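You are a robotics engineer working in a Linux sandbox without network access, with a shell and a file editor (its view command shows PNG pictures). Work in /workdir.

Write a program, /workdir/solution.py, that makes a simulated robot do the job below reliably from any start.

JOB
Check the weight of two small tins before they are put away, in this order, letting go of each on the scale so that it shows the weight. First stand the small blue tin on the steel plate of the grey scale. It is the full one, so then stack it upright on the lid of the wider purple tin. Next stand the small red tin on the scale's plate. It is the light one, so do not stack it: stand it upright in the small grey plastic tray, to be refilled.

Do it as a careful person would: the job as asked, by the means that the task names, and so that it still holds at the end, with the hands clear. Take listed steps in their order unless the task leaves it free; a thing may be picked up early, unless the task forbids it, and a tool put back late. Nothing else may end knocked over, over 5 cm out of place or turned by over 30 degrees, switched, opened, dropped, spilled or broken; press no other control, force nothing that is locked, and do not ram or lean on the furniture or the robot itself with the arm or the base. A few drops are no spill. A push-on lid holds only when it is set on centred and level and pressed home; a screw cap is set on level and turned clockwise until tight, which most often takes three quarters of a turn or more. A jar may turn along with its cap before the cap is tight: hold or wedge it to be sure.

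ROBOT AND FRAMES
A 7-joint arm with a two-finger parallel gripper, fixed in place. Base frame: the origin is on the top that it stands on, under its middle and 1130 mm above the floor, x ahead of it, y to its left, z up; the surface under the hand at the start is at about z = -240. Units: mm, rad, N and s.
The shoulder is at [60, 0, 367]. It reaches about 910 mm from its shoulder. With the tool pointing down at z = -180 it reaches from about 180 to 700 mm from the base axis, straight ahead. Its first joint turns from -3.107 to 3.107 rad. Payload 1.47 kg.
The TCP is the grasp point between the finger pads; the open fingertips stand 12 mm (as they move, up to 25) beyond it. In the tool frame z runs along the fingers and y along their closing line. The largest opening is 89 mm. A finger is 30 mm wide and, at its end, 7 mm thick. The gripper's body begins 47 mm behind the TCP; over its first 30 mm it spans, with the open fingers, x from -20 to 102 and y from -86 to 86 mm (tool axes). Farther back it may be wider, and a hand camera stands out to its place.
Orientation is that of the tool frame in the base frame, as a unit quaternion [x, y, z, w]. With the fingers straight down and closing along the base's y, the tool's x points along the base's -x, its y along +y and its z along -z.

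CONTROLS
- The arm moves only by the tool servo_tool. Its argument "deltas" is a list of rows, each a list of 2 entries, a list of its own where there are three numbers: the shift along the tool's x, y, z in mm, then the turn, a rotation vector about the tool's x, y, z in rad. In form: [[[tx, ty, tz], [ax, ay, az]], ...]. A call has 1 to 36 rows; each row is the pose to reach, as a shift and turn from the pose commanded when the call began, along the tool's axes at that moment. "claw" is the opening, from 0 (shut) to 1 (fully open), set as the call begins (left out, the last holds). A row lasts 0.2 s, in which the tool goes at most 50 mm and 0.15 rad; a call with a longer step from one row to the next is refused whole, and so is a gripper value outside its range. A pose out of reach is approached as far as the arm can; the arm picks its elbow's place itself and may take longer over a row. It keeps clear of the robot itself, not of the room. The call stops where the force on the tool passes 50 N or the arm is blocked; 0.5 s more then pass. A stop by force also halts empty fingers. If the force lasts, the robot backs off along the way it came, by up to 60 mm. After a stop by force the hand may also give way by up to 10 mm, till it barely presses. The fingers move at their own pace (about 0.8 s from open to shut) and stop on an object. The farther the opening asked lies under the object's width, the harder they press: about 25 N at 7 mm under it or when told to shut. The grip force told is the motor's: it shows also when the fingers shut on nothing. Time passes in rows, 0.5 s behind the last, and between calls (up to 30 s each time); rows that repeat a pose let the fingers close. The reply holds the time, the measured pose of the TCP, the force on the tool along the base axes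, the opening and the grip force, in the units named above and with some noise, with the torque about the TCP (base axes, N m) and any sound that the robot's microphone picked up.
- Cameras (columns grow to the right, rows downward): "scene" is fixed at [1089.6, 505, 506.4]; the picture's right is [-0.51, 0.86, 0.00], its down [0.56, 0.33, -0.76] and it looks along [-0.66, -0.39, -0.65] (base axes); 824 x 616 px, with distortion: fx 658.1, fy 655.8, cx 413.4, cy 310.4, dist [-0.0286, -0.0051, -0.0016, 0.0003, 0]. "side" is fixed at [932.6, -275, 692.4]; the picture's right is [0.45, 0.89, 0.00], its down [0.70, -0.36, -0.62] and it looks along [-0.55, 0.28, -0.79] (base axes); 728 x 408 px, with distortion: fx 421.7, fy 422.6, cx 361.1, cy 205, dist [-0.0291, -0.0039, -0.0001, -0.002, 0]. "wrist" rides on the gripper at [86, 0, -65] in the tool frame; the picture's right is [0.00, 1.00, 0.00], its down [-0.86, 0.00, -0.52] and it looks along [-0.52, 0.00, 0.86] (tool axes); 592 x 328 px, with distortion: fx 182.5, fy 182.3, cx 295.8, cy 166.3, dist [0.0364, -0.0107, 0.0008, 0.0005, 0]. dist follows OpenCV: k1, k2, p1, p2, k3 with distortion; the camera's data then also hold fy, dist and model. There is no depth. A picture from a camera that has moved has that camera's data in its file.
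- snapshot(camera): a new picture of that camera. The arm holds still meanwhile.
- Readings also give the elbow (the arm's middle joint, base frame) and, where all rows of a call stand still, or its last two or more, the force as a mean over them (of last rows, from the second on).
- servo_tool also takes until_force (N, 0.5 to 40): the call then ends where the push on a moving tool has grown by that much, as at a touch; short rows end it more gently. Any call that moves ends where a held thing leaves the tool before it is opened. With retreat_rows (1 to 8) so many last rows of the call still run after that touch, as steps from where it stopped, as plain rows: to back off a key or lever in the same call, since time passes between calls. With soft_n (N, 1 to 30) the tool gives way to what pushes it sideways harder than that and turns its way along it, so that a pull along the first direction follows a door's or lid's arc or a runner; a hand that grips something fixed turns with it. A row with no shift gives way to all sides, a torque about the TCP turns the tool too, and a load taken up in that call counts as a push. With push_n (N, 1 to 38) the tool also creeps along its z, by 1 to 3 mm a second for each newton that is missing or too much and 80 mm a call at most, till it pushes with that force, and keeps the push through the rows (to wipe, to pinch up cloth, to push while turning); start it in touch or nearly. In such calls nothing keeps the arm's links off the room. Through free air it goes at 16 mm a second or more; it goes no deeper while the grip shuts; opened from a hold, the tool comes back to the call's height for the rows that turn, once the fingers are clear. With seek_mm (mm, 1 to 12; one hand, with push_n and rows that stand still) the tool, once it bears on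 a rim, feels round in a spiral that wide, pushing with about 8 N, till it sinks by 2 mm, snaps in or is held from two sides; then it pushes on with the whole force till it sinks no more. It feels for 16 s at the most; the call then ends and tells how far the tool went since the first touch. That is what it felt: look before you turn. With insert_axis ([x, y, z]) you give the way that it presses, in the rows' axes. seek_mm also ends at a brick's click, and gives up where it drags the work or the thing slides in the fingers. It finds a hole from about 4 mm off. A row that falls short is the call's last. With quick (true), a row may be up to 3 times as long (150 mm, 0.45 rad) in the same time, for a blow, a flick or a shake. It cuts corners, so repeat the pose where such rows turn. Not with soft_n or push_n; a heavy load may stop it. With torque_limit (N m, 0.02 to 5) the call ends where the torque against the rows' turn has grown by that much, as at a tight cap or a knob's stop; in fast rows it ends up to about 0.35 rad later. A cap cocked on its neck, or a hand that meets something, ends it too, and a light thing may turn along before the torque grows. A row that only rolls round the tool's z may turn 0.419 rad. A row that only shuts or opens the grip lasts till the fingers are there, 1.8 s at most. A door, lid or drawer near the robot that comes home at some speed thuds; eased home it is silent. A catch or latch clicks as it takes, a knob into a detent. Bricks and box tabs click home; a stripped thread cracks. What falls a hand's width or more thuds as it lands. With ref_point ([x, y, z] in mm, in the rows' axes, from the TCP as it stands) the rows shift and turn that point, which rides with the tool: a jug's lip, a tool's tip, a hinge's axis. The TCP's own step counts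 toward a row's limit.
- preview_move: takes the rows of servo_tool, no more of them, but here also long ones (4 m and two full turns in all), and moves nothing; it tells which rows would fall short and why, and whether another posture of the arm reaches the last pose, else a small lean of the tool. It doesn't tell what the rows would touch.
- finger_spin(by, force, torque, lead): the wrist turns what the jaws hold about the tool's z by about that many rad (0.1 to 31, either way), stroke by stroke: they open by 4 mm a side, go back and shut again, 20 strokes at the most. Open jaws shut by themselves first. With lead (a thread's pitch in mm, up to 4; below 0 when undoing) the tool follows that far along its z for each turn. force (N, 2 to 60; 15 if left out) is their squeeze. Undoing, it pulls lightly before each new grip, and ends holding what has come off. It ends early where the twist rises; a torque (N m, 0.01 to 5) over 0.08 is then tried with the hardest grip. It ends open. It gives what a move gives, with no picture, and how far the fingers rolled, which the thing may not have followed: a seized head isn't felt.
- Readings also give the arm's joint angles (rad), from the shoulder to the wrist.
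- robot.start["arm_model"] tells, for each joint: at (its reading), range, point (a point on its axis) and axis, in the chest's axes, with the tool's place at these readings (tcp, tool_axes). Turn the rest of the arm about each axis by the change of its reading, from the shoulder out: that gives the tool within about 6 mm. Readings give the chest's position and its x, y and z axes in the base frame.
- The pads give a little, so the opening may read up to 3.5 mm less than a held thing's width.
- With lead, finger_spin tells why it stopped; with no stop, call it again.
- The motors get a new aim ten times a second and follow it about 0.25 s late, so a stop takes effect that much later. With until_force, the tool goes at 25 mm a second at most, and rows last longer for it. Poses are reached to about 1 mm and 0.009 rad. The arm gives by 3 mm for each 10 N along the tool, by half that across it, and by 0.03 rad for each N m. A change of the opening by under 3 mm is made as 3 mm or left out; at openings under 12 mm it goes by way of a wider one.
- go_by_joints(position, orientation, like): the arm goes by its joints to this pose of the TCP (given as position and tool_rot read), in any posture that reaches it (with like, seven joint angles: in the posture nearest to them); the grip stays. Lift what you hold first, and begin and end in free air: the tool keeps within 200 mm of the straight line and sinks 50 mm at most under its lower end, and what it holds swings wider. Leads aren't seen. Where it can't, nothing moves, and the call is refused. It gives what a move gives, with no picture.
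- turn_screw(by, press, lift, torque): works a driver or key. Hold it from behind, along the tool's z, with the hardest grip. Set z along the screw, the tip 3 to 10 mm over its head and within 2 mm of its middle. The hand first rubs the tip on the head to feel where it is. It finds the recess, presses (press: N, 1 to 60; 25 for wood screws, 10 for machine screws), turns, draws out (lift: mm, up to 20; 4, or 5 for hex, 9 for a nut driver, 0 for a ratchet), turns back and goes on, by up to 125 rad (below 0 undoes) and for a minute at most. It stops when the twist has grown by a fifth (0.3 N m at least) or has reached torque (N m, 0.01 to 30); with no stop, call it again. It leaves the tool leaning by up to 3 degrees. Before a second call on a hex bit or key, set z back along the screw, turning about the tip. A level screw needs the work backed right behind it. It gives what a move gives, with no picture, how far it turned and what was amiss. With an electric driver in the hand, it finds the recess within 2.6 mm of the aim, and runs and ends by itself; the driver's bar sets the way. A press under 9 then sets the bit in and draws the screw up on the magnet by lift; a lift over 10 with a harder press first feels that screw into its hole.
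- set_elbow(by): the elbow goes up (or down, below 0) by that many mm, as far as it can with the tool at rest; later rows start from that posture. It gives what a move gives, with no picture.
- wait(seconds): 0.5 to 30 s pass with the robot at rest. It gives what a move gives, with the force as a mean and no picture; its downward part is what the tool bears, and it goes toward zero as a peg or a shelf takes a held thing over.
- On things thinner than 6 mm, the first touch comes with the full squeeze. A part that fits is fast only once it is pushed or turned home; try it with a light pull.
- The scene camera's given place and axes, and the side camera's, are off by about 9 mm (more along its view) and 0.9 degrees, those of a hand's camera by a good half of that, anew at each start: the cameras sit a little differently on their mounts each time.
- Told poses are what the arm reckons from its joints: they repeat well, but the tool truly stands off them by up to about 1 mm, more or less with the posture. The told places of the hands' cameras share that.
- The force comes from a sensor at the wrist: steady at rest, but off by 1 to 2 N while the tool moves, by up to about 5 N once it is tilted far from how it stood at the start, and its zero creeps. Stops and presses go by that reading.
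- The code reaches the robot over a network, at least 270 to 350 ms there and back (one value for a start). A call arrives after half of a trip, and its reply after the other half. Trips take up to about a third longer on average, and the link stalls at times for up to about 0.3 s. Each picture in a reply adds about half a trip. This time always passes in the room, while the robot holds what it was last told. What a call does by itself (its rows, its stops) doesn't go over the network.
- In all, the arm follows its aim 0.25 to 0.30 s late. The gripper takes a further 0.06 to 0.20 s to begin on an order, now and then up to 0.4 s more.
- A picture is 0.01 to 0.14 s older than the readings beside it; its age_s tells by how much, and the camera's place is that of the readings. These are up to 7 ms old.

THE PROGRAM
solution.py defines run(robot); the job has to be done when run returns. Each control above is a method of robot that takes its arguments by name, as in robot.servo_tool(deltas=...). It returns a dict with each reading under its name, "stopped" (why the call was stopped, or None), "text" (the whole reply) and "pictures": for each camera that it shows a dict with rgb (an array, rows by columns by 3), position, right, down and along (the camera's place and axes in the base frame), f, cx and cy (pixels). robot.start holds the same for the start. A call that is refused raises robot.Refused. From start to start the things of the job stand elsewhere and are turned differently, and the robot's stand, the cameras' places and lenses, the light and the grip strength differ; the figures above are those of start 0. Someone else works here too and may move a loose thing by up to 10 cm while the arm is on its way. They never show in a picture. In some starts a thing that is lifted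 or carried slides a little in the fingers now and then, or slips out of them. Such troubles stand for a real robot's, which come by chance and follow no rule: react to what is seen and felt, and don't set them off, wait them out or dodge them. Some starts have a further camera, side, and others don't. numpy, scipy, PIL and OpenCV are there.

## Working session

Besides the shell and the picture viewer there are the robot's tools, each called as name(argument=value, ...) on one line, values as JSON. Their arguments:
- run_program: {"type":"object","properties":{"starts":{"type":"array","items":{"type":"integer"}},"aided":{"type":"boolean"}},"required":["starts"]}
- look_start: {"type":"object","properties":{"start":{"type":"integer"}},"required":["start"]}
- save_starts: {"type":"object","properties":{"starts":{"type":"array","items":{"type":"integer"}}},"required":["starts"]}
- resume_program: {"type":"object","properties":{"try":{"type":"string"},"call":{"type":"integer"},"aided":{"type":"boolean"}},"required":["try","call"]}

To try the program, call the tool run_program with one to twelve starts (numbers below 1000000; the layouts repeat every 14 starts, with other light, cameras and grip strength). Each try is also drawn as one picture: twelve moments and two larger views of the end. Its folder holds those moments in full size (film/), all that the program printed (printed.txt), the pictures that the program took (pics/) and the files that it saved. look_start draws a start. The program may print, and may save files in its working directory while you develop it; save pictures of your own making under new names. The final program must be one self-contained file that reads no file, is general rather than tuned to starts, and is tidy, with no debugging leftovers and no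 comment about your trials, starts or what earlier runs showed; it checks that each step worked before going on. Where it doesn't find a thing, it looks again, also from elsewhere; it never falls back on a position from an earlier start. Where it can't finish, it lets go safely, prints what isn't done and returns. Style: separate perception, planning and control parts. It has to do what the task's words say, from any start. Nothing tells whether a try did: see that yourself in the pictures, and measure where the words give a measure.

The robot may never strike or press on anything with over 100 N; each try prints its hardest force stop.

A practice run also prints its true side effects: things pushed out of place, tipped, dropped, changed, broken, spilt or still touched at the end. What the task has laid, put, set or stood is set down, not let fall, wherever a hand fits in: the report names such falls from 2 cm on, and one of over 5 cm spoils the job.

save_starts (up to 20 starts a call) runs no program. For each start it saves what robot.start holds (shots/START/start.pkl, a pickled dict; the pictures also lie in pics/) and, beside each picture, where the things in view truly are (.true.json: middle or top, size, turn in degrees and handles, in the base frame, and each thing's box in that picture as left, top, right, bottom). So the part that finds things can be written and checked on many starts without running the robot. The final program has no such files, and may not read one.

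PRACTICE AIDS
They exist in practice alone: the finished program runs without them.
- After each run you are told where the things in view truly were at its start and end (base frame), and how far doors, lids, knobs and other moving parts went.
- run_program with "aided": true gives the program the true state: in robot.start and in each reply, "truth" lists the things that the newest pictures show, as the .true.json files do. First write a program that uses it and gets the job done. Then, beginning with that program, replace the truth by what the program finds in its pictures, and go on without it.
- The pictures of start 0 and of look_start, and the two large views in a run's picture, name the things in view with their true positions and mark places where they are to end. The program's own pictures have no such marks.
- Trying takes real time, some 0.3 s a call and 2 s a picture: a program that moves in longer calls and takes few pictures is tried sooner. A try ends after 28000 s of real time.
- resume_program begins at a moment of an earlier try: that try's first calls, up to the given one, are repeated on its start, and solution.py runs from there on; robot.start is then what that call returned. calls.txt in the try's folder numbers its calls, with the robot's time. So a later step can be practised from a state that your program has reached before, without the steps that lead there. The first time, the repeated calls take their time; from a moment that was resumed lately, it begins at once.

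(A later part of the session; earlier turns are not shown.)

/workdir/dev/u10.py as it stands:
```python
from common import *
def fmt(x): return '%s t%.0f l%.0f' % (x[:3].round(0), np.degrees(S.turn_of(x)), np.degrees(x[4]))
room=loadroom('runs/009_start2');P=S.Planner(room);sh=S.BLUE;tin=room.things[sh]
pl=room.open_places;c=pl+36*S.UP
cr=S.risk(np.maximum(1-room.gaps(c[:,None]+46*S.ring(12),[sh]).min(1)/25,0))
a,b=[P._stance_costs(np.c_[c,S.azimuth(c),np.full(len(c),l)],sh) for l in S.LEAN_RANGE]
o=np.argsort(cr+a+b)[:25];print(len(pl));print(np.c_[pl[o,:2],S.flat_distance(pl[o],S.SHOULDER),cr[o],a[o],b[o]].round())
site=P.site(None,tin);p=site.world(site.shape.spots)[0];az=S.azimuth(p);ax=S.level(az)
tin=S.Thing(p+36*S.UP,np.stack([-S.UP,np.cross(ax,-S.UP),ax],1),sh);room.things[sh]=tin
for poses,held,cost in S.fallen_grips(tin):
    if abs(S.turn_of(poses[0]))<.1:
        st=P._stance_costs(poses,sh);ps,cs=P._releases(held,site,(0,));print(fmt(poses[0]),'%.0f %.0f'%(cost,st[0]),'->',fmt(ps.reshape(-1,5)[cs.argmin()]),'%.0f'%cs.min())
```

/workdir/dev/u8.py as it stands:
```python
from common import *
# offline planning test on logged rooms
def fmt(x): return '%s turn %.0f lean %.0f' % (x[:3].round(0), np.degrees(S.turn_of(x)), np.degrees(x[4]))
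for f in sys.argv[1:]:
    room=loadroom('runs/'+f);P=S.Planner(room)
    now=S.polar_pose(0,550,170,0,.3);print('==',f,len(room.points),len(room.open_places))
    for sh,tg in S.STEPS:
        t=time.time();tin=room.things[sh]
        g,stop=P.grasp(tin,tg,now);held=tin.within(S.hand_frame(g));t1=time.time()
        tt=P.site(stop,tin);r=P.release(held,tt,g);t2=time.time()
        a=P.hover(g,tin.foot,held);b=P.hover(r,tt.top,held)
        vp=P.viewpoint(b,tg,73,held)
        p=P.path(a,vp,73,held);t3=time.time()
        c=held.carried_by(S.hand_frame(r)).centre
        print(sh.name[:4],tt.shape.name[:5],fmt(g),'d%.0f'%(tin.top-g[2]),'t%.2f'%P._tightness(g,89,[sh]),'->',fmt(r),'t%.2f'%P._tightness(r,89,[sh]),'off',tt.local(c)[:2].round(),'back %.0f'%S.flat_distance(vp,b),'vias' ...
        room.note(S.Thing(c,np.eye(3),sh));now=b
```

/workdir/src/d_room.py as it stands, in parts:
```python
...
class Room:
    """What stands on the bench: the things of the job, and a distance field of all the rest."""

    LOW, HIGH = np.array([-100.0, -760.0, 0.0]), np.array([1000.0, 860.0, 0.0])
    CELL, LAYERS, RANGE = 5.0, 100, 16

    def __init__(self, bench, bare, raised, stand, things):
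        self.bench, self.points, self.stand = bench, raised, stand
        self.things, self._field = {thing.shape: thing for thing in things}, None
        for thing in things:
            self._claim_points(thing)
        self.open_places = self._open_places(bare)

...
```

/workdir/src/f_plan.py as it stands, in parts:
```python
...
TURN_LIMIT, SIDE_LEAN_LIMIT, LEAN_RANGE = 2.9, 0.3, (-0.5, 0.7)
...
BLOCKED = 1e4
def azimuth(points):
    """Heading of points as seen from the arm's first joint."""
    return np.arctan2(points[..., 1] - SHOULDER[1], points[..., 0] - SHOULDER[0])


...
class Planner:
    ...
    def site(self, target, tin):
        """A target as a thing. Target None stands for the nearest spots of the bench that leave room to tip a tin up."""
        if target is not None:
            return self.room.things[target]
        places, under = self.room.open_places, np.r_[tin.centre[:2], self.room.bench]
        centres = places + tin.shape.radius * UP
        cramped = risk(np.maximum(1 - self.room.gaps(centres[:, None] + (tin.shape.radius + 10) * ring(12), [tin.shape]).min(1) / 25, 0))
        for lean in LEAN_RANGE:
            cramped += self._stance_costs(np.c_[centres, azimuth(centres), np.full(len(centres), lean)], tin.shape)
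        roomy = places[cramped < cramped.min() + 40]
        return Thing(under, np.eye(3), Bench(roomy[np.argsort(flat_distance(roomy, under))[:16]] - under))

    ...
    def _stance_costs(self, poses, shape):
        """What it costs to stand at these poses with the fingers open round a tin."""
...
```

```bash
cd /workdir && python - <<'E'
def sub(f,a,b,n=1):
    s=open(f).read();assert s.count(a)>=1,(f,a);s=s.replace(a,b) if n==0 else s.replace(a,b,n);open(f,'w').write(s)
sub('src/d_room.py','5.0, 100, 16','5.0, 100, 21')
sub('src/f_plan.py','''        for lean in LEAN_RANGE:
            cramped += self._stance_costs(np.c_[centres, azimuth(centres), np.full(len(centres), lean)], tin.shape)
''','''        for lean, most in ((LEAN_RANGE[0], 45), (-0.3, BLOCKED), (LEAN_RANGE[1], BLOCKED)):
            poses = np.c_[centres, azimuth(centres), np.full(len(centres), lean)]
            cramped += np.minimum(self._stance_costs(poses, tin.shape), most)
''')
E
python dev/u10.py | tail -12; timeout 500 python dev/u9.py 009_start{1,3,4}
```

```text
[ 473.  292. -198.] t0 l-29 5 9 -> [ 466.  287. -194.] t0 l40 61
[ 477.  295. -189.] t0 l-29 20 9 -> [ 461.  284. -186.] t0 l40 61
[ 471.  291. -200.] t-0 l-17 2 0 -> [ 468.  288. -192.] t0 l40 118
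[ 473.  292. -190.] t0 l-17 17 0 -> [ 463.  285. -184.] t0 l40 118
[ 470.  290. -204.] t0 l0 0 0 -> [ 470.  290. -204.] t0 l0 220
[ 470.  290. -194.] t0 l0 15 0 -> [ 470.  290. -194.] t0 l0 220
[ 469.  289. -200.] t0 l17 2 0 -> [ 470.  290. -193.] t0 l0 223
[ 467.  288. -190.] t0 l17 17 0 -> [ 470.  290. -183.] t0 l0 223
[ 467.  288. -198.] t0 l29 5 0 -> [ 466.  287. -193.] t0 l40 221
[ 463.  285. -189.] t0 l29 20 0 -> [ 461.  284. -186.] t0 l40 221
[ 466.  287. -198.] t0 l40 10 0 -> [ 466.  287. -198.] t0 l40 220
[ 461.  283. -190.] t0 l40 25 0 -> [ 461.  283. -190.] t0 l40 220
009_start1 12111122 X1X1X112 11211112 22111212 
009_start3 11122112 11X221X2 22212212 21111112 
009_start4 12112122 221X1122 11X22X22 X21222X3 
```

View /workdir/pics/v1.png

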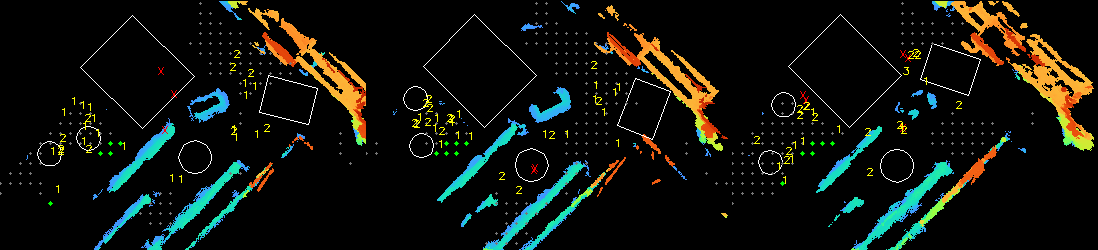

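```bash
cd /workdir && (python dev/u8.py 009_start{1,2,3,4,10,12} > /tmp/a.txt & python dev/u8.py 008_start{0,6,7,8,9,11} > /tmp/b.txt; wait); cat /tmp/a.txt /tmp/b.txt | grep -v "^blue scale" | sed -e 's/  */ /g' -e 's/\. / /g' -e 's/\.\]/]/g' -e 's/ vias/ v/' -e 's/ (.*//' -e 's/turn /t/g' -e 's/lean /l/g'
```

```text
== 009_start1 102968 118
blue purpl [ 651 190 -157] t0 l0 d24 t0.00 -> [ 427 31 -153] t0 l0 t0.00 off [0 0] back 50 v 0 rise 0
red scale [ 484 350 -213] t0 l0 d24 t0.00 -> [ 651 190 -167] t0 l0 t0.00 off [13 13] back 0 v 0 rise 0
red tray [ 651 190 -146] t60 l0 d3 t0.00 -> [ 598 -249 -188] t60 l0 t0.00 off [0 0] back 0 v 0 rise 0
== 009_start2 90857 206
blue purpl [ 654 192 -158] t0 l0 d24 t0.00 -> [ 375 83 -154] t0 l0 t0.00 off [0 0] back 50 v 0 rise 0
red scale [ 397 401 -214] t0 l0 d24 t0.00 -> [ 654 192 -168] t0 l0 t0.00 off [13 13] back 0 v 0 rise 0
red tray [ 654 192 -168] t70 l-8 d24 t0.00 -> [ 560 -260 -210] t70 l-8 t0.00 off [0 0] back 0 v 0 rise 0
== 009_start3 101640 150
blue purpl [ 648 237 -159] t0 l0 d24 t0.00 -> [ 403 120 -155] t0 l0 t0.00 off [0 0] back 50 v 0 rise 0
red scale [ 591 458 -194] t0 l33 d3 t0.00 -> [ 634 231 -148] t0 l33 t0.00 off [-0 34] back 0 v 0 rise 0
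red tray [ 648 237 -154] t80 l-8 d9 t0.00 -> [ 572 -218 -196] t80 l-8 t0.00 off [0 0] back 0 v 0 rise 0
== 009_start4 122980 135
blue purpl [ 647 239 -160] t0 l0 d24 t0.00 -> [ 401 121 -156] t0 l0 t0.00 off [0 0] back 50 v 0 rise 0
red scale [ 578 456 -201] t-0 l28 d9 t0.00 -> [ 640 236 -155] t-0 l28 t0.00 off [ 0 34] back 0 v 0 rise 0
red tray [ 647 239 -170] t10 l8 d24 t0.00 -> [ 690 -38 -212] t10 l8 t0.07 off [0 0] back 0 v 0 rise 0
== 009_start10 86442 143
blue purpl [ 653 190 -160] t0 l0 d24 t0.00 -> [ 417 39 -156] t0 l0 t0.00 off [0 0] back 50 v 0 rise 0
red scale [ 358 421 -216] t0 l0 d24 t0.00 -> [ 653 190 -170] t0 l0 t0.00 off [13 13] back 0 v 0 rise 0
red tray [ 653 190 -162] t30 l0 d16 t0.00 -> [ 529 -177 -204] t30 l0 t0.07 off [0 0] back 0 v 0 rise 0
== 009_start12 117837 122
blue purpl [ 652 190 -157] t0 l0 d24 t0.00 -> [ 402 49 -153] t0 l0 t0.00 off [0 0] back 50 v 0 rise 0
red scale [ 484 444 -213] t0 l0 d24 t0.00 -> [ 652 190 -167] t0 l0 t0.00 off [13 13] back 0 v 0 rise 0
red tray [ 652 190 -167] t50 l0 d24 t0.00 -> [ 636 -198 -209] t50 l0 t0.16 off [0 0] back 0 v 0 rise 0
== 008_start0 100306 123
blue purpl [ 654 190 -158] t0 l0 d24 t0.00 -> [ 403 49 -154] t0 l0 t0.00 off [0 0] back 50 v 0 rise 0
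red scale [ 469 387 -214] t0 l0 d24 t0.00 -> [ 654 190 -168] t0 l0 t0.00 off [13 13] back 0 v 0 rise 0
red tray [ 654 190 -168] t130 l-8 d24 t0.00 -> [ 605 -289 -210] t130 l-8 t0.00 off [0 0] back 0 v 0 rise 0
== 008_start6 120299 112
blue purpl [ 654 190 -158] t0 l0 d24 t0.00 -> [ 374 95 -154] t0 l0 t0.00 off [0 0] back 50 v 0 rise 0
red scale [ 544 435 -214] t0 l15 d24 t0.00 -> [ 654 190 -168] t0 l15 t0.00 off [13 13] back 0 v 0 rise 0
red tray [ 654 190 -147] t130 l0 d3 t0.00 -> [ 650 -208 -189] t130 l0 t0.00 off [15 -0] back 0 v 0 rise 0
== 008_start7 94419 139
blue purpl [ 654 191 -159] t0 l0 d24 t0.00 -> [ 414 31 -155] t0 l0 t0.00 off [0 0] back 50 v 0 rise 0
red scale [ 574 425 -215] t0 l22 d24 t0.00 -> [ 654 191 -169] t0 l22 t0.00 off [13 13] back 0 v 0 rise 0
red tray [ 654 191 -154] t130 l-8 d9 t0.00 -> [ 603 -300 -196] t130 l-8 t0.00 off [0 0] back 0 v 0 rise 0
== 008_start8 114426 70
blue purpl [ 653 191 -159] t0 l0 d24 t0.00 -> [ 441 24 -155] t0 l0 t0.00 off [0 0] back 50 v 0 rise 0
red scale [ 429 519 -215] t0 l8 d24 t0.00 -> [ 653 191 -169] t0 l8 t0.00 off [13 13] back 0 v 0 rise 0
red tray [ 653 191 -154] t0 l22 d9 t0.00 -> [ 740 -51 -196] t10 l22 t0.07 off [ 8 -0] back 0 v 0 rise 0
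== 008_start9 124919 84
blue purpl [ 654 190 -160] t-30 l0 d24 t0.00 -> [ 404 48 -152] t-30 l-7 t0.00 off [0 0] back 50 v 0 rise 0
red scale [ 599 415 -208] t0 l28 d16 t0.00 -> [ 654 190 -162] t0 l28 t0.00 off [13 13] back 0 v 0 rise 0
red tray [ 654 190 -162] t-160 l-8 d16 t0.00 -> [ 674 -196 -204] t-160 l-8 t0.13 off [0 0] back 0 v 0 rise 0
== 008_start11 85071 138
blue purpl [ 651 190 -158] t0 l0 d24 t0.00 -> [ 401 49 -154] t0 l0 t0.00 off [0 0] back 50 v 0 rise 0
red scale [ 543 339 -214] t0 l0 d24 t0.00 -> [ 651 190 -168] t0 l0 t0.00 off [13 13] back 0 v 0 rise 0
red tray [ 651 190 -147] t20 l0 d3 t0.00 -> [ 468 -132 -189] t20 l0 t0.00 off [0 0] back 0 v 0 rise 0
```

```bash
cd /workdir && ls && wc -l src/*.py && cat build.sh && cat src/a_head.py src/b_view.py
```

```text
build.sh
dev
ev.sh
exp
kin.py
mont.py
pics
runs
shots
show.sh
solution.py
src
src_009
src_old
start0
summ.py
  113 src/a_head.py
  254 src/b_view.py
  293 src/c_things.py
  107 src/d_room.py
  124 src/e_eyes.py
  292 src/f_plan.py
   88 src/g_arm.py
  261 src/h_job.py
 1532 total
#!/bin/bash
cd /workdir
if [ "$1" = dev ]; then cat src/[a-z]_*.py dev/logger.py > solution.py; elif [ "$1" = drop ]; then cat src/[a-z]_*.py dev/logger.py dev/inject.py > solution.py; else cat src/[a-z]_*.py > solution.py; fi
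python3 -c "import ast;ast.parse(open('/workdir/solution.py').read())" && wc -l solution.py
"""Weigh two tins, stack the blue one on the purple tin and stand the red one in the tray.

Perception  trues the cameras on the grain of the bench, finds the things by their known
            shapes and colours, and maps the obstacles by stereo from the hand camera.
Planning    chooses grips and paths that the arm reaches and that keep clear of that map.
Control     moves, grips and sets down by touch, and checks each step by looking.

Lengths are in mm and angles in rad, in the base frame unless a name says otherwise.
"""
import copy
import itertools
from dataclasses import dataclass, replace

import cv2
import numpy as np
from scipy import ndimage
from scipy.optimize import least_squares
from scipy.spatial.transform import Rotation

UP = np.array([0.0, 0.0, 1.0])
NOMINAL_BENCH = -240.0
FULL_OPENING = 89.0


class Trouble(Exception):
    """A step did not work out; the text says what was seen or felt."""


# ======================================================================================
# Geometry
# ======================================================================================

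def unit(vector):
    return vector / np.maximum(np.linalg.norm(vector, axis=-1, keepdims=True), 1e-9)


def ramp(value, low, high):
    return np.clip((value - low) / (high - low), 0, 1)


def wrap(angle):
    return (angle + np.pi) % (2 * np.pi) - np.pi


def level(angle):
    """Horizontal unit vectors with these headings."""
    return np.stack([np.cos(angle), np.sin(angle), np.zeros(np.shape(angle))], -1)


def turned(vectors):
    """Rotation matrices of rotation vectors."""
    return Rotation.from_rotvec(vectors).as_matrix()


def spun(angles):
    """Rotation matrices about the vertical."""
    return turned(np.multiply.outer(angles, UP))


def flat_distance(a, b):
    return np.linalg.norm((np.asarray(a) - b)[..., :2], axis=-1)


@dataclass
class Frame:
    """An origin, and three axes as columns."""
    centre: np.ndarray
    axes: np.ndarray

    def local(self, points):
        return (points - self.centre) @ self.axes

    def world(self, points):
        return self.centre + points @ self.axes.T

    def within(self, outer):
        """The same, told in another frame."""
        return replace(self, centre=outer.local(self.centre), axes=outer.axes.T @ self.axes)

    def carried_by(self, outer):
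        """The opposite of `within`."""
        return replace(self, centre=outer.world(self.centre), axes=outer.axes @ self.axes)


def tool_frame(reading):
    return Frame(np.array(reading["position"], float), Rotation.from_quat(reading["tool_rot"]).as_matrix())


def box_corners(low, high):
    return np.array(list(itertools.product(*zip(low, high))), float)


def plane_grid(low, high, step, z):
    x, y = np.meshgrid(np.arange(low[0], high[0], step), np.arange(low[1], high[1], step))
    return np.stack([x, y, np.full_like(x, z)], -1).astype(np.float32)


def ring(count):
    return level(np.arange(count) * 2 * np.pi / count)


def rectangle(length, width, per_side, corner):
    """Points on the straight parts of a level rectangle's outline, and their outward directions."""
    half = np.array([length, width, 0]) / 2
    points, outward = [], []
    for out in ring(4):
        along = np.cross(UP, out)
        run = np.linspace(-1, 1, per_side)[:, None] * (np.abs(along) @ half - corner)
        points.append(out * half + run * along)
        outward.append(np.tile(out, (per_side, 1)))
    return np.concatenate(points), np.concatenate(outward)


# ======================================================================================
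# Perception: pictures
# ======================================================================================

PAINT_HUES = {"red": -0.08, "purple": 0.75, "blue": 2.15, "orange": -1.1}


class View:
    """One picture with its camera.

    `mount` is that camera's shared, correctable mounting error. In a picture of the hand
    camera, `hand` is the tool's frame at that moment.
    """

    def __init__(self, camera, picture, mount):
        self.camera = camera
        self.mount = mount
        self.rgb = np.asarray(picture["rgb"], np.uint8)
        self.matrix = np.array([[picture["f"], 0, picture["cx"]],
                                [0, picture.get("fy", picture["f"]), picture["cy"]], [0, 0, 1]], float)
        self.dist = np.array(picture.get("dist", np.zeros(5)), float)
        axes = Rotation.from_matrix([picture[k] for k in ("right", "down", "along")]).as_matrix().T
        self.told = Frame(np.array(picture["position"], float), axes)
        self.valid = np.ones(self.rgb.shape[:2], np.uint8)
        self.hand = None
        self._cues = {}

    def placed(self, mount=None):
        """The camera's place, and its axes as rows."""
        mount = self.mount if mount is None else mount
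        return self.told.world(mount[:3]), turned(mount[3:]) @ self.told.axes.T

    def project(self, points):
        origin, axes = (a.astype(np.float32) for a in self.placed())
        local = (np.asarray(points, np.float32) - origin) @ axes.T
        depth = np.maximum(local[..., 2], 1e-3)
        x, y = np.clip(local[..., 0] / depth, -2.2, 2.2), np.clip(local[..., 1] / depth, -2.2, 2.2)
        k1, k2, p1, p2, k3 = self.dist.tolist()
        (fx, _, cx), (_, fy, cy), _ = self.matrix.tolist()
        r2 = np.minimum(x * x + y * y, 4.0)
        gain = 1 + r2 * (k1 + r2 * (k2 + r2 * k3)) + 2 * (p1 * y + p2 * x)
        return np.stack([(x * gain + p2 * r2) * fx + cx, (y * gain + p1 * r2) * fy + cy], -1)

    def local_rays(self, pixels):
        flat = cv2.undistortPoints(np.asarray(pixels, float).reshape(-1, 1, 2), self.matrix, self.dist)
        return np.c_[flat[:, 0], np.ones(len(flat))]

    def sample(self, image, points):
        """Values of an image at a 2-D array of points, and which of those points are in view."""
        pixels = self.project(points)
        return (cv2.remap(image, pixels, None, cv2.INTER_LINEAR),
                cv2.remap(self.valid, pixels, None, cv2.INTER_NEAREST))

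    def hide(self, points, grow):
        """Leave out the part of the picture that a convex body covers."""
        hull = cv2.convexHull(self.project(points)).astype(np.int32)
        cv2.fillConvexPoly(self.valid, hull, 0)
        cv2.polylines(self.valid, [hull], True, 0, 2 * grow)

    def cue(self, name):
        """Log colours ("log"), their least ("pale"), or the fit to a paint, to "plain", "grey" or "other"."""
        if name not in self._cues:
            self._cues[name] = self._make_cue(name).astype(np.float32)
        return self._cues[name]

    def _make_cue(self, name):
        if name == "log":
            return np.log(cv2.GaussianBlur(self.rgb.astype(np.float32), (0, 0), 0.6) + 10)
        if name == "other":
            return 1 - self.cue("grey")
        if name == "plain":
            return ramp(cv2.GaussianBlur(np.hypot(*np.gradient(self.cue("pale"))), (0, 0), 1.0), 0.055, 0.02)
        log = self.cue("log")
        if name == "pale":
            return log.min(-1)
        chroma = (log[..., 0] - log[..., 1]) + 1j * (log[..., 2] - log[..., 1])
        if name == "grey":
            return ramp(np.abs(chroma - (0.06 - 0.09j)), 0.36, 0.18)
        towards = (chroma - (0.04 - 0.06j)) * np.exp(-1j * PAINT_HUES[name])
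        strength = towards.real - 1.8 * np.abs(towards.imag)
        return ramp(strength, 0.5, 0.9) if name == "orange" else ramp(strength, 0.0, 0.22)


# ======================================================================================
# Perception: truing the cameras
# ======================================================================================

def grain(view, grid):
    """The fine pattern of the picture laid on the bench, and where it is seen."""
    grey, seen = view.sample(view.cue("log")[..., 1].copy(), grid)
    detail = cv2.GaussianBlur(grey, (0, 0), 0.7) - cv2.GaussianBlur(grey, (0, 0), 4)
    detail /= np.sqrt(cv2.GaussianBlur(detail ** 2, (0, 0), 4)) + 0.01
    return detail, cv2.erode(seen, np.ones((25, 25), np.uint8))


def match_patches(first, second, search, half=11):
    """Rows (x, y, x', y') of patches that two bench patterns have in common."""
    (a, seen_a), (b, seen_b) = first, second
    both = seen_a & seen_b
    edge = half + search
    both[:edge] = both[-edge - 1:] = both[:, :edge] = both[:, -edge - 1:] = 0
    corners = cv2.goodFeaturesToTrack(a, 110, 0.02, 14, mask=both, blockSize=15) if both.any() else None
    found = []
    for x, y in ([] if corners is None else corners[:, 0].astype(int)):
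        score = cv2.matchTemplate(b[y - edge:y + edge + 1, x - edge:x + edge + 1],
                                  a[y - half:y + half + 1, x - half:x + half + 1], cv2.TM_CCOEFF_NORMED)
        _, best, _, (i, j) = cv2.minMaxLoc(score)
        if best > 0.7 and 0 < i < 2 * search and 0 < j < 2 * search:
            near = score[j - 1:j + 2, i - 1:i + 2]
            slope = np.array([near[1, 2] - near[1, 0], near[2, 1] - near[0, 1]]) / 2
            twist = (near[2, 2] + near[0, 0] - near[0, 2] - near[2, 0]) / 4
            bend = np.array([[near[1, 2] + near[1, 0] - 2 * best, twist],
                             [twist, near[2, 1] + near[0, 1] - 2 * best]])
            if np.linalg.eigvalsh(bend)[1] < -0.03:
                dx, dy = np.array([i, j]) - search - np.linalg.solve(bend, slope)
                found.append((x, y, x + dx, y + dy))
    return np.array(found).reshape(-1, 4)


def true_cameras(sweep, others, bench, low, high, step=2.0):
    """Correct the cameras' mounts so that all views agree on the bench; return its height."""
    views = sweep + others
    mounts = {view.camera: view.mount for view in views}
    slot = {camera: slice(6 * k, 6 * k + 6) for k, camera in enumerate(mounts)}
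    spread = np.r_[np.tile([6, 6, 8, 0.01, 0.01, 0.01], len(mounts)), 10]
    told = np.r_[np.zeros(6 * len(mounts)), bench]
    pairs = [(a, b) for a, b in itertools.combinations(range(len(views)), 2)
             if a < len(sweep) and (b >= len(sweep) or b - a <= 3)]

    def gaps(state, matches):
        hits = []
        for view, rays in zip(views, matches[0]):
            origin, axes = view.placed(state[slot[view.camera]])
            rays = rays @ axes
            hits.append(origin[:2] + rays[:, :2] * (state[-1] - origin[2]) / rays[:, 2:])
        hits = np.concatenate(hits)[matches[1]]
        return hits[0::2] - hits[1::2]

    for search, tolerances in ((18, (8, 5, 3, 2, 1.5)), (4, (1.5, 1, 0.7, 0.7))):
        grid = plane_grid(low, high, step, bench)
        patterns = [grain(view, grid) for view in views]
        found = [match_patches(patterns[a], patterns[b], search) for a, b in pairs]
        owner = np.concatenate([np.tile(pair, len(f)) for pair, f in zip(pairs, found)])
        if len(owner) < 200:
            raise Trouble("too little of the bench was seen to true the cameras")
        points = np.c_[low[:2] + np.concatenate(found).reshape(-1, 2) * step, np.full(len(owner), bench)]
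        rays = [view.local_rays(view.project(points[owner == k])) if k in owner else np.zeros((0, 3))
                for k, view in enumerate(views)]
        matches = rays, np.argsort(np.argsort(owner, kind="stable"))
        state = np.r_[np.concatenate(list(mounts.values())), bench]
        for tolerance in tolerances:
            weight = 0.5 / (1 + (np.linalg.norm(gaps(state, matches), axis=1, keepdims=True) / tolerance) ** 2)
            state = least_squares(lambda s: np.r_[(gaps(s, matches) * weight).ravel(), (s - told) / spread],
                                  state, x_scale=spread, max_nfev=3).x
        for camera, mount in mounts.items():
            mount[:] = state[slot[camera]]
        bench = state[-1]
    return bench


# ======================================================================================
# Perception: obstacles by stereo
# ======================================================================================

class DepthMap:
    """The points that one downward view shows, found by sweeping a level plane through its neighbours."""

    WINDOW = (7, 7)
    PLANES = 96

    def __init__(self, view):
        grey = cv2.GaussianBlur(np.sqrt(view.rgb.mean(2, dtype=np.float32) + 4), (0, 0), 0.6)
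        self.grey = cv2.undistort(grey, view.matrix, view.dist)
        valid = cv2.undistort(view.valid * 255, view.matrix, view.dist) // 255
        self.valid = cv2.erode(valid, np.ones(self.WINDOW, np.uint8), borderValue=0)
        self.origin, axes = view.placed()
        self.lens = view.matrix @ axes
        self.points = None

    def sweep(self, others, least_drop=150.0):
        nearness = np.linspace(1 / 2000, 1 / least_drop, self.PLANES)
        scores = np.empty((self.PLANES,) + self.grey.shape, np.float32)
        mean = cv2.blur(self.grey, self.WINDOW)
        spread = cv2.blur(self.grey ** 2, self.WINDOW) - mean ** 2 + 0.004
        for k, near in enumerate(nearness):
            scores[k] = self._agreement(others, near, mean, spread)
        best = scores.argmax(0)

        def plane(shift):
            return np.clip(best + shift, 0, self.PLANES - 1)[None]

        below, peak, above = (np.take_along_axis(scores, plane(shift), 0)[0] for shift in (-1, 0, 1))
        for shift in range(-4, 5):
            np.put_along_axis(scores, plane(shift), 0, 0)
        fine = best + (above - below) / (2 * (2 * peak - above - below) + 1e-6)
        near = np.interp(fine, np.arange(self.PLANES), nearness)
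        rows, columns = np.indices(self.grey.shape)
        rays = np.stack([columns, rows, np.ones_like(rows)], -1) @ np.linalg.inv(self.lens).T
        sure = ((peak > 0.62) & (peak > scores.max(0) + 0.08) & (best < self.PLANES - 1)
                & (self.valid > 0) & (rays[..., 2] < -0.3))
        self.points = np.full(rays.shape, np.nan, np.float32)
        self.points[sure] = self.origin - rays[sure] / (near * rays[..., 2])[sure, None]

    def _agreement(self, others, near, mean, spread):
        """Mean correlation with the other views, were everything 1 / near below the camera."""
        size, unlens = self.grey.shape[::-1], np.linalg.inv(self.lens)
        total, count = np.zeros_like(mean), np.zeros_like(self.valid)
        for other in others:
            warp = other.lens @ (np.eye(3) - np.outer(self.origin - other.origin, near * UP)) @ unlens
            image = cv2.warpPerspective(other.grey, warp, size, flags=cv2.INTER_LINEAR | cv2.WARP_INVERSE_MAP)
            seen = cv2.warpPerspective(other.valid, warp, size, flags=cv2.INTER_NEAREST | cv2.WARP_INVERSE_MAP)
            its_mean = cv2.blur(image, self.WINDOW)
            its_spread = cv2.blur(image * image, self.WINDOW) - its_mean * its_mean + 0.004
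            common = cv2.blur(self.grey * image, self.WINDOW) - mean * its_mean
            cv2.accumulate(common / np.sqrt(spread * its_spread), total, seen)
            count += seen
        return cv2.GaussianBlur((total + 0.2) / (count.astype(np.float32) + 0.6), (5, 5), 1.2)

    def height_behind(self, points):
        """Height of what this view shows in the direction of each point."""
        local = (points - self.origin) @ self.lens.T
        u, v = np.rint(local[:, :2] / np.maximum(local[:, 2:], 1)).astype(int).T
        inside = (u >= 0) & (v >= 0) & (u < self.grey.shape[1]) & (v < self.grey.shape[0]) & (local[:, 2] > 1)
        return np.where(inside, self.points[v * inside, u * inside, 2], np.nan)


def stereo_points(views, bench, low, high):
    """Points on the bench, and points above it on which several views agree."""
    maps = [DepthMap(view) for view in views]
    for this in maps:
        this.sweep(sorted(maps, key=lambda other: np.linalg.norm(other.origin - this.origin))[1:5])
    bare, raised = [], []
    for this in maps:
        points = this.points[((this.points[..., :2] > low[:2]) & (this.points[..., :2] < high[:2])).all(-1)]
        bare.append(points[np.abs(points[:, 2] - bench) < 4])
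        points = points[points[:, 2] > bench + 12]
        gaps = np.array([points[:, 2] - other.height_behind(points) for other in maps if other is not this])
        agree, seen_through = (np.abs(gaps) < 8).sum(0), (gaps > 20).sum(0)
        raised.append(points[(agree >= 2) & (agree > seen_through)])
    return np.concatenate(bare), without_specks(np.concatenate(raised))


def without_specks(points):
    if not len(points):
        return points
    cells = ((points - points.min(0)) // 6).astype(int)
    counts = np.zeros(cells.max(0) + 1, np.int32)
    np.add.at(counts, tuple(cells.T), 1)
    clumps = ndimage.label(counts >= 2, np.ones((3, 3, 3)))[0]
    sizes = np.bincount(clumps.ravel())
    sizes[0] = 0
    return points[sizes[clumps[tuple(cells.T)]] >= 10]
```

```bash
cd /workdir && cat src/c_things.py src/d_room.py
```

```text
# ======================================================================================
# Perception: the things of the job
#
# Each shape tells in its own frame how it looks (`patches`), the room that it takes
# (`gap`, `outline`) and where a tin may stand on it (`spots`, `holds`). Its origin is
# `lift` above its foot, and a tin stands on it at `seat`. `sure` is the least score at
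# which it counts as seen.
# ======================================================================================

@dataclass
class Patch:
    """Points on a shape that should show one cue, and the share of them that does on a true one.

    The cue is a colour, or an edge met when going `across`: any "step" in colour, a "fall"
    from pale to darker, or a dark "line". A `shiny` patch mirrors the bench unless it faces up.
    """
    cue: str
    weight: float
    points: np.ndarray
    normals: np.ndarray
    across: np.ndarray = None
    share: float = 1.0
    shiny: bool = False


def upward(cue, weight, points, across=None, share=1.0):
    return Patch(cue, weight, points, np.tile(UP, (len(points), 1)), across, share)


def block_gap(points, half_size, top):
    """Signed distance to a block that is centred on the z axis and reaches down without end."""
    beyond = np.concatenate([np.abs(points[..., :2]) - half_size, points[..., 2:] - top], -1)
    return np.linalg.norm(np.maximum(beyond, 0), axis=-1) + np.minimum(beyond.max(-1), 0)


class Tin:
    """A painted tin with a white label and a ringed steel lid. Its frame is at its middle, z to the lid."""

    headings = (0.0,)

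    def __init__(self, colour, radius, height, sure, dark=False):
        self.name, self.colour, self.radius, self.height, self.sure = f"{colour} tin", colour, radius, height, sure
        self.lift = self.seat = height / 2
        self.spots = self.seat * UP[None]
        few, many, top = ring(16), ring(40), UP * height / 2

        def side(shares, out=few):
            points = np.concatenate([out * (radius - 1) + UP * (share - 0.5) * height for share in shares])
            return points, np.tile(out, (len(shares), 1))

        def end(out, radii, sunk, ends=(1,)):
            points = np.concatenate([out * r + (top - UP * sunk) * way for r in radii for way in ends])
            return points, np.sign(points * UP)

        self.bottom = end(few, radius * np.array([0.25, 0.45, 0.68, 0.78]), 0, (-1,))
        self.patches = [
            Patch(colour, 0.15 if dark else 1.0, *side((0.19, 0.74))),
            Patch("grey", 0.5, *side((0.36, 0.58))),
            Patch("fall", 0.6, *side((0.3, 0.645)), np.repeat([-UP, UP], len(few), 0)),
            Patch(colour, 1.0 if dark else 0.7, *end(ring(8), (0.14 * radius,), 2), share=0.45, shiny=True),
            Patch("line", 0.5, *end(many, (radius - 5, radius - 11.7), 1.0), np.tile(many, (2, 1))),
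            Patch("plain", 0.7, *self.bottom),
            Patch("grey", 0.7, *end(few, (0.6 * radius, 0.9 * radius), 0, (1, -1)), shiny=True),
            Patch("step", 1.0, *end(many, (radius,), 0.7, (1, -1)), np.tile(many, (2, 1)))]
        self.outline = np.concatenate([few * radius + top, few * radius, few * radius - top, [top, -top]])
        disc = plane_grid((-radius, -radius), (radius, radius), 1.7, height / 2 - 1).reshape(-1, 3)
        disc = disc[flat_distance(disc, 0) < radius]
        wall, outward = side(np.linspace(0, 1, 36), ring(100))
        self.skin = np.r_[wall, disc], np.r_[outward, np.tile(UP, (len(disc), 1))]

    def gap(self, local):
        """Signed distance from points in the shape's frame to its surface."""
        beyond = np.stack([flat_distance(local, 0) - self.radius - 1, np.abs(local[..., 2]) - self.height / 2], -1)
        return np.linalg.norm(np.maximum(beyond, 0), axis=-1) + np.minimum(beyond.max(-1), 0)

    def depth_along(self, cosine):
        """How far the tin reaches from its middle in a direction with this cosine to its axis."""
        return self.lift * np.abs(cosine) + self.radius * np.sqrt(np.maximum(1 - cosine ** 2, 0))

    def holds(self, local):
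        """Whether a tin whose foot is at this point stands properly on the shape."""
        return flat_distance(local, 0) < 9 and abs(local[2] - self.seat) < 7


class Tray:
    """A grey open tray. Its frame is in the middle of its rim, x along its length."""

    name, colour = "tray", "grey"
    headings, sure = np.radians(np.arange(0, 180, 12)), 0.66
    lift, seat = 30.0, -26.0
    outer, inner = np.array([152.0, 112.0]), np.array([134.0, 94.0])

    def __init__(self):
        self.spots = np.array([[along, 0, self.seat] for along in (0, -8, 8, -15, 15)])
        inside = [rectangle(142, 102, 5, 14)[0], rectangle(110, 70, 3, 14)[0], rectangle(50, 30, 2, 8)[0]]
        inner, outward = rectangle(*self.inner, 12, 14)
        self.patches = [
            upward("grey", 1.0, np.concatenate(inside)),
            upward("other", 0.7, rectangle(174, 134, 6, 20)[0]),
            upward("fall", 1.2, *rectangle(*self.outer, 12, 20)),
            upward("fall", 0.8, inner, -outward)]
        self.outline = box_corners((*-self.outer / 2, -self.lift), (*self.outer / 2, 0))

    def gap(self, local):
        hollow = np.minimum((self.inner / 2 - 3 - np.abs(local[..., :2])).min(-1), local[..., 2] - self.seat)
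        return np.maximum(block_gap(local, self.outer / 2, 0), hollow)

    def holds(self, local):
        return abs(local[0]) < 33 and abs(local[1]) < 13 and abs(local[2] - self.seat) < 8


class Scale:
    """A grey scale. Its frame is in the middle of its plate, with the console and button towards -y."""

    name, colour = "scale", "grey"
    headings, sure = np.radians(np.arange(0, 360, 10)), 0.77
    lift, seat, plate = 46.0, 0.0, 205.0
    button = np.array([75.0, -130.0, 14.0])

    def __init__(self):
        self.spots = np.concatenate([np.zeros((1, 3)), ring(8) * 18, ring(8) * 34])
        console = np.array([[x, -128, 2] for x in (-95, -55, -15, 25, 100)])
        around = rectangle(264, 264, 6, 30)[0]
        self.patches = [
            upward("grey", 1.0, np.concatenate([rectangle(186, 186, 5, 10)[0], rectangle(90, 90, 2, 20)[0], console])),
            upward("other", 0.7, around[around[:, 1] > -120]),
            upward("orange", 0.4, self.button + ring(4) * 4),
            upward("step", 1.5, *rectangle(self.plate, self.plate, 16, 6))]
        self.outline = box_corners((-110, -150, -self.lift), (110, 110, 0))

    def gap(self, local):
        return np.minimum(block_gap(local - [0, -20, 0], [110, 130], 1), block_gap(local - self.button, [18, 18], 6))

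    def holds(self, local):
        return np.abs(local[:2]).max() < 58 and abs(local[2]) < 8


class Stand:
    """The block on which the robot stands. Its frame is at the corner of its top, which lies towards -x and -y."""

    def __init__(self):
        outward = np.repeat(np.eye(3)[:2], (12, 20), 0)
        along = np.r_[np.linspace(5, 250, 12), np.linspace(5, 420, 20)]
        self.patches = [upward("step", 1.0, -along[:, None] * outward[:, [1, 0, 2]], outward)]

    def gap(self, local):
        return block_gap(local + [1000, 1000, 0], [1000, 1000], 0)


class Bench:
    """Bare spots of the bench, where a tin may be put down to be gripped anew."""

    name, seat, outline = "bench", 0.0, np.zeros((1, 3))

    def __init__(self, spots):
        self.spots = spots


BLUE, RED, PURPLE = Tin("blue", 36.0, 60.0, 0.51), Tin("red", 36.0, 50.0, 0.56), Tin("purple", 49.5, 50.0, 0.53, dark=True)
TRAY, SCALE, STAND = Tray(), Scale(), Stand()
SHAPES, CARRIED = (SCALE, TRAY, PURPLE, BLUE, RED), (BLUE, RED)
UPRIGHT = np.radians(9)


@dataclass
class Thing(Frame):
    """A shape at a place, and how well the pictures bear that out."""
    shape: object
    score: float = 0.0

    def gap(self, points):
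        return self.shape.gap(self.local(points))

    @property
    def foot(self):
        return self.world(self.shape.outline)[:, 2].min()

    @property
    def top(self):
        return self.world(self.shape.outline)[:, 2].max()

    @property
    def tilt(self):
        return np.arccos(np.clip(self.axes[2, 2], -1, 1))


def by_score(thing):
    return thing.score


def best_of(things):
    return max((thing for thing in things if thing), key=by_score, default=None)


def patch_values(patch, points, across, view):
    """How well the picture shows a patch's cue at these points, and which of them it sees."""
    if patch.across is None:
        return view.sample(view.cue(patch.cue), points)
    image = view.cue("log" if patch.cue == "step" else "pale")
    (before, seen), (after, also_seen) = view.sample(image, points - across), view.sample(image, points + across)
    if patch.cue == "step":
        change = np.abs(after - before).max(-1)
    elif patch.cue == "fall":
        change = np.maximum(before - after, 0)
    else:
        change = np.maximum(before + after - 2 * view.sample(image, points)[0], 0)
    return change / (change + 0.2), seen & also_seen


def view_scores(shape, centres, axes, view, colours_only=False):
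    """How well one view shows the shape at each of these poses, and how much of it, both from 0 to 1."""
    eye = np.einsum("pij,pi->pj", axes, view.placed()[0] - centres)
    distance = np.linalg.norm(eye, axis=1)[:, None]
    span = np.maximum(1.3, 1.2 * distance / view.matrix[0, 0])[..., None]
    turn = axes.transpose(0, 2, 1)
    log_sum = weights = in_view = facing_sum = 1e-6
    for patch in shape.patches:
        if colours_only and patch.across is not None:
            continue
        across = None if patch.across is None else span * (patch.across @ turn)
        values, seen = patch_values(patch, centres[:, None] + patch.points @ turn, across, view)
        facing = ramp((eye @ patch.normals.T - (patch.points * patch.normals).sum(1)) / distance, 0.15, 0.5)
        if patch.shiny:
            facing *= ramp(axes[:, 2] @ patch.normals.T, 0.6, 0.9)
        count = (facing * seen).sum(1)
        mean = np.minimum((facing * seen * values).sum(1) / (count + 1e-6) / patch.share, 1)
        weight = patch.weight * ramp(count, 0, 4)
        log_sum += weight * np.log(0.03 + mean) + 0.3 * (patch.weight - weight) * np.log(0.5)
        weights += weight + 0.3 * (patch.weight - weight)
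        in_view += count
        facing_sum += facing.sum(1)
    return np.exp(log_sum / weights), ramp(in_view / (facing_sum + 1), 0.1, 0.4)


def scores(shape, centres, axes, views, colours_only=False):
    """The views' joint score; a view in which the thing is hidden takes little away."""
    each = np.array([np.multiply(*view_scores(shape, centres, axes, view, colours_only)) for view in views])
    weights = 0.5 ** np.arange(len(views))
    return weights @ np.sort(each, 0)[::-1] / weights.sum()


def climb(thing, rate, spread, rounds=9, count=70):
    """Climb to the pose nearby that rates best. `spread` is the first reach of the shifts and turns tried."""
    random = np.random.default_rng(0)
    for k in range(rounds):
        steps = random.normal(size=(count, 6)) * spread * 0.04 ** (k / (rounds - 1))
        steps[0] = 0
        centres, turns = thing.centre + steps[:, :3], turned(steps[:, 3:]) @ thing.axes
        values = rate(centres, turns)
        thing = Thing(centres[values.argmax()], turns[values.argmax()], thing.shape, float(values.max()))
    return thing


def refine(thing, views, spread, **effort):
    return climb(thing, lambda centres, axes: scores(thing.shape, centres, axes, views), spread, **effort)


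def search(shape, views, centres, turns, spread, keep=5):
    """The best pose of a shape, starting from every pairing of these places and turns."""
    if len(centres) > 200:
        blur = np.ones((25, 25) if shape.colour in PAINT_HUES else (1, 1))
        rows = np.resize(centres, (len(centres) // 200 + 1, 200, 3))
        shown = [np.multiply(*view.sample(cv2.dilate(view.cue(shape.colour), blur), rows)) for view in views]
        centres = centres[np.max(shown, 0).ravel()[:len(centres)] > 0.5]
    if not len(centres):
        return None
    batches = np.array_split(centres, len(centres) // 3000 + 1)
    values = np.block([[scores(shape, batch, np.tile(turn, (len(batch), 1, 1)), views, True) for batch in batches]
                       for turn in turns])
    found = []
    for _ in range(keep):
        which, where = np.unravel_index(values.argmax(), values.shape)
        found.append(refine(Thing(centres[where], turns[which], shape), views, spread, rounds=6, count=50))
        alike = np.einsum("tij,ij->t", turns, turns[which]) > 2.0
        values[np.ix_(alike, np.linalg.norm(centres - centres[where], axis=1) < 22)] = -1
    return refine(best_of(found), views, np.asarray(spread) / 2)


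def find_standing(shape, views, low, high, support):
    """The best pose of a shape that stands upright at a support's height, within a region."""
    is_tin = isinstance(shape, Tin)
    step = 6.0 if is_tin else 12.0
    centres = plane_grid(low, high, step, support + shape.lift).reshape(-1, 3).astype(float)
    return search(shape, views, centres, spun(np.array(shape.headings)), [step / 2, step / 2, 0, 0, 0, 0 if is_tin else 0.07])


def find_fallen(shape, views, low, high, support):
    """The best pose of a tin that leans, lies or stands on its head at a support's height."""
    turns = turned(np.concatenate([ring(8) * 0.5, ring(12) * 1.0, ring(16) * np.pi / 2, ring(1) * np.pi]))
    centres = plane_grid(low, high, 7.0, support + shape.radius).reshape(-1, 3).astype(float)
    return search(shape, views, centres, turns, [4, 4, 6, 0.15, 0.15, 0.15], keep=10)


# ======================================================================================
# Perception: the room
# ======================================================================================

def find_stand(views, points):
    """The robot's stand. Its edges are sought near the largest wedges round the base that hold no low points."""
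    low, edges = points[points[:, 2] < -40], np.arange(-400, 620, 5.0)
    sizes, found = np.outer(*2 * [np.maximum(edges[1:], 0)]), []
    nearby = plane_grid((-90, -9), (30, 42), 3, 0).reshape(-1, 3)
    for axes in spun(np.radians(np.arange(-90, 0))):
        seen = np.histogram2d(*(low @ axes[:, :2]).T, (edges, edges))[0] > 2
        empty = sizes * (seen.cumsum(0).cumsum(1) < 15)
        corners = (nearby + [*edges[1:][list(np.unravel_index(empty.argmax(), empty.shape))], 0]) @ axes.T
        values = scores(STAND, corners, np.tile(axes, (len(corners), 1, 1)), views)
        found.append(Thing(corners[values.argmax()], axes, STAND, values.max()))
    return refine(best_of(found), views, [2, 2, 0, 0, 0, 0.01])


class Room:
    """What stands on the bench: the things of the job, and a distance field of all the rest."""

    LOW, HIGH = np.array([-100.0, -760.0, 0.0]), np.array([1000.0, 860.0, 0.0])
    CELL, LAYERS, RANGE = 5.0, 100, 21

    def __init__(self, bench, bare, raised, stand, things):
        self.bench, self.points, self.stand = bench, raised, stand
        self.things, self._field = {thing.shape: thing for thing in things}, None
        for thing in things:
            self._claim_points(thing)
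        self.open_places = self._open_places(bare)

    def note(self, thing):
        """Record where a thing is. If it already stood there in the survey, the points there are its own."""
        self.things[thing.shape] = thing
        on_top = self.points[np.abs(self.points[:, 2] - thing.top) < 6]
        if (thing.gap(on_top) < 4).sum() > 60:
            self._claim_points(thing)

    def is_new(self, thing):
        """Whether a thing is somewhere else than recorded."""
        return np.linalg.norm(thing.centre - self.things[thing.shape].centre) > 12

    def neighbours(self, thing, distance):
        return [shape for shape, other in self.things.items()
                if shape is not thing.shape and flat_distance(other.centre, thing.centre) < distance]

    def gaps(self, points, without=()):
        """Distance from each point to the nearest obstacle, not counting the shapes named."""
        if self._field is None:
            self._field = self._distance_field()
        cells = np.moveaxis(self._cells(points), -1, 0)
        gaps = ndimage.map_coordinates(self._field, cells, order=1, mode="nearest")
        gaps = np.minimum(gaps + np.minimum(points[..., 2] - self.bench, 0), self.stand.gap(points))
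        for shape, thing in self.things.items():
            if shape not in without:
                gaps = np.minimum(gaps, thing.gap(points))
        return gaps

    def supports(self, shape, low, high):
        """Where a shape may stand within a region, as (low corner, high corner, height); the bench comes first."""
        supports = [(low, high, self.bench)]
        for thing in (self.things[other] for other in (TRAY, SCALE, PURPLE) if shape in CARRIED):
            outline = thing.world(thing.shape.outline)
            supports.append((np.maximum(low, outline.min(0)), np.minimum(high, outline.max(0)), thing.centre[2] + thing.shape.seat))
        return supports

    def carrier(self, tin):
        """The shape on which a tin stands upright, if any."""
        foot = tin.centre - tin.shape.lift * UP
        for shape in (TRAY, SCALE, PURPLE):
            if tin.tilt < UPRIGHT and shape.holds(self.things[shape].local(foot)):
                return shape
        return None

    def _claim_points(self, thing):
        sunk = self.points * [1, 1, 0] + (thing.foot + 1) * UP
        own = (thing.gap(sunk) < 30) & (self.points[:, 2] < thing.top + 25)
        self.points, self._field = self.points[~own], None

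    def _cells(self, points):
        return (points - self.LOW - self.bench * UP)[..., [2, 0, 1]] / self.CELL

    def _layers(self, points):
        """The highest layer that holds a point, for each cell of the bench; -1 where there is none."""
        layer, row, column = np.rint(self._cells(points)).astype(int).T
        layers = np.full(((self.HIGH - self.LOW)[:2] / self.CELL + 1).astype(int), -1)
        np.maximum.at(layers, (row, column), layer)
        return layers

    def _distance_field(self):
        """Everything under a seen point counts as solid."""
        heights = np.maximum(self._layers(self.points), 0)
        flat = np.array([cv2.distanceTransform(np.uint8(heights < k), cv2.DIST_L2, 5) for k in range(self.LAYERS)])
        flat = np.minimum(flat, self.RANGE)
        field = flat.copy()
        for rise in range(1, self.RANGE):
            np.minimum(field[rise:], np.sqrt(flat[:-rise] ** 2 + rise ** 2), out=field[rise:])
        return field * self.CELL

    def _open_places(self, bare):
        """Places with bare bench all round them, counting that under the tins that are carried away."""
        under = [self.things[shape].world(shape.skin[0] * 1.3) for shape in CARRIED]
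        seen = cv2.morphologyEx(np.uint8(self._layers(np.concatenate([bare, *under])) >= 0), cv2.MORPH_CLOSE, np.ones((7, 7)))
        cells = np.argwhere(cv2.distanceTransform(seen, cv2.DIST_L2, 5)[::6, ::6] * self.CELL > 55) * 6
        return self.LOW + np.c_[cells * self.CELL, np.full(len(cells), self.bench)]
```

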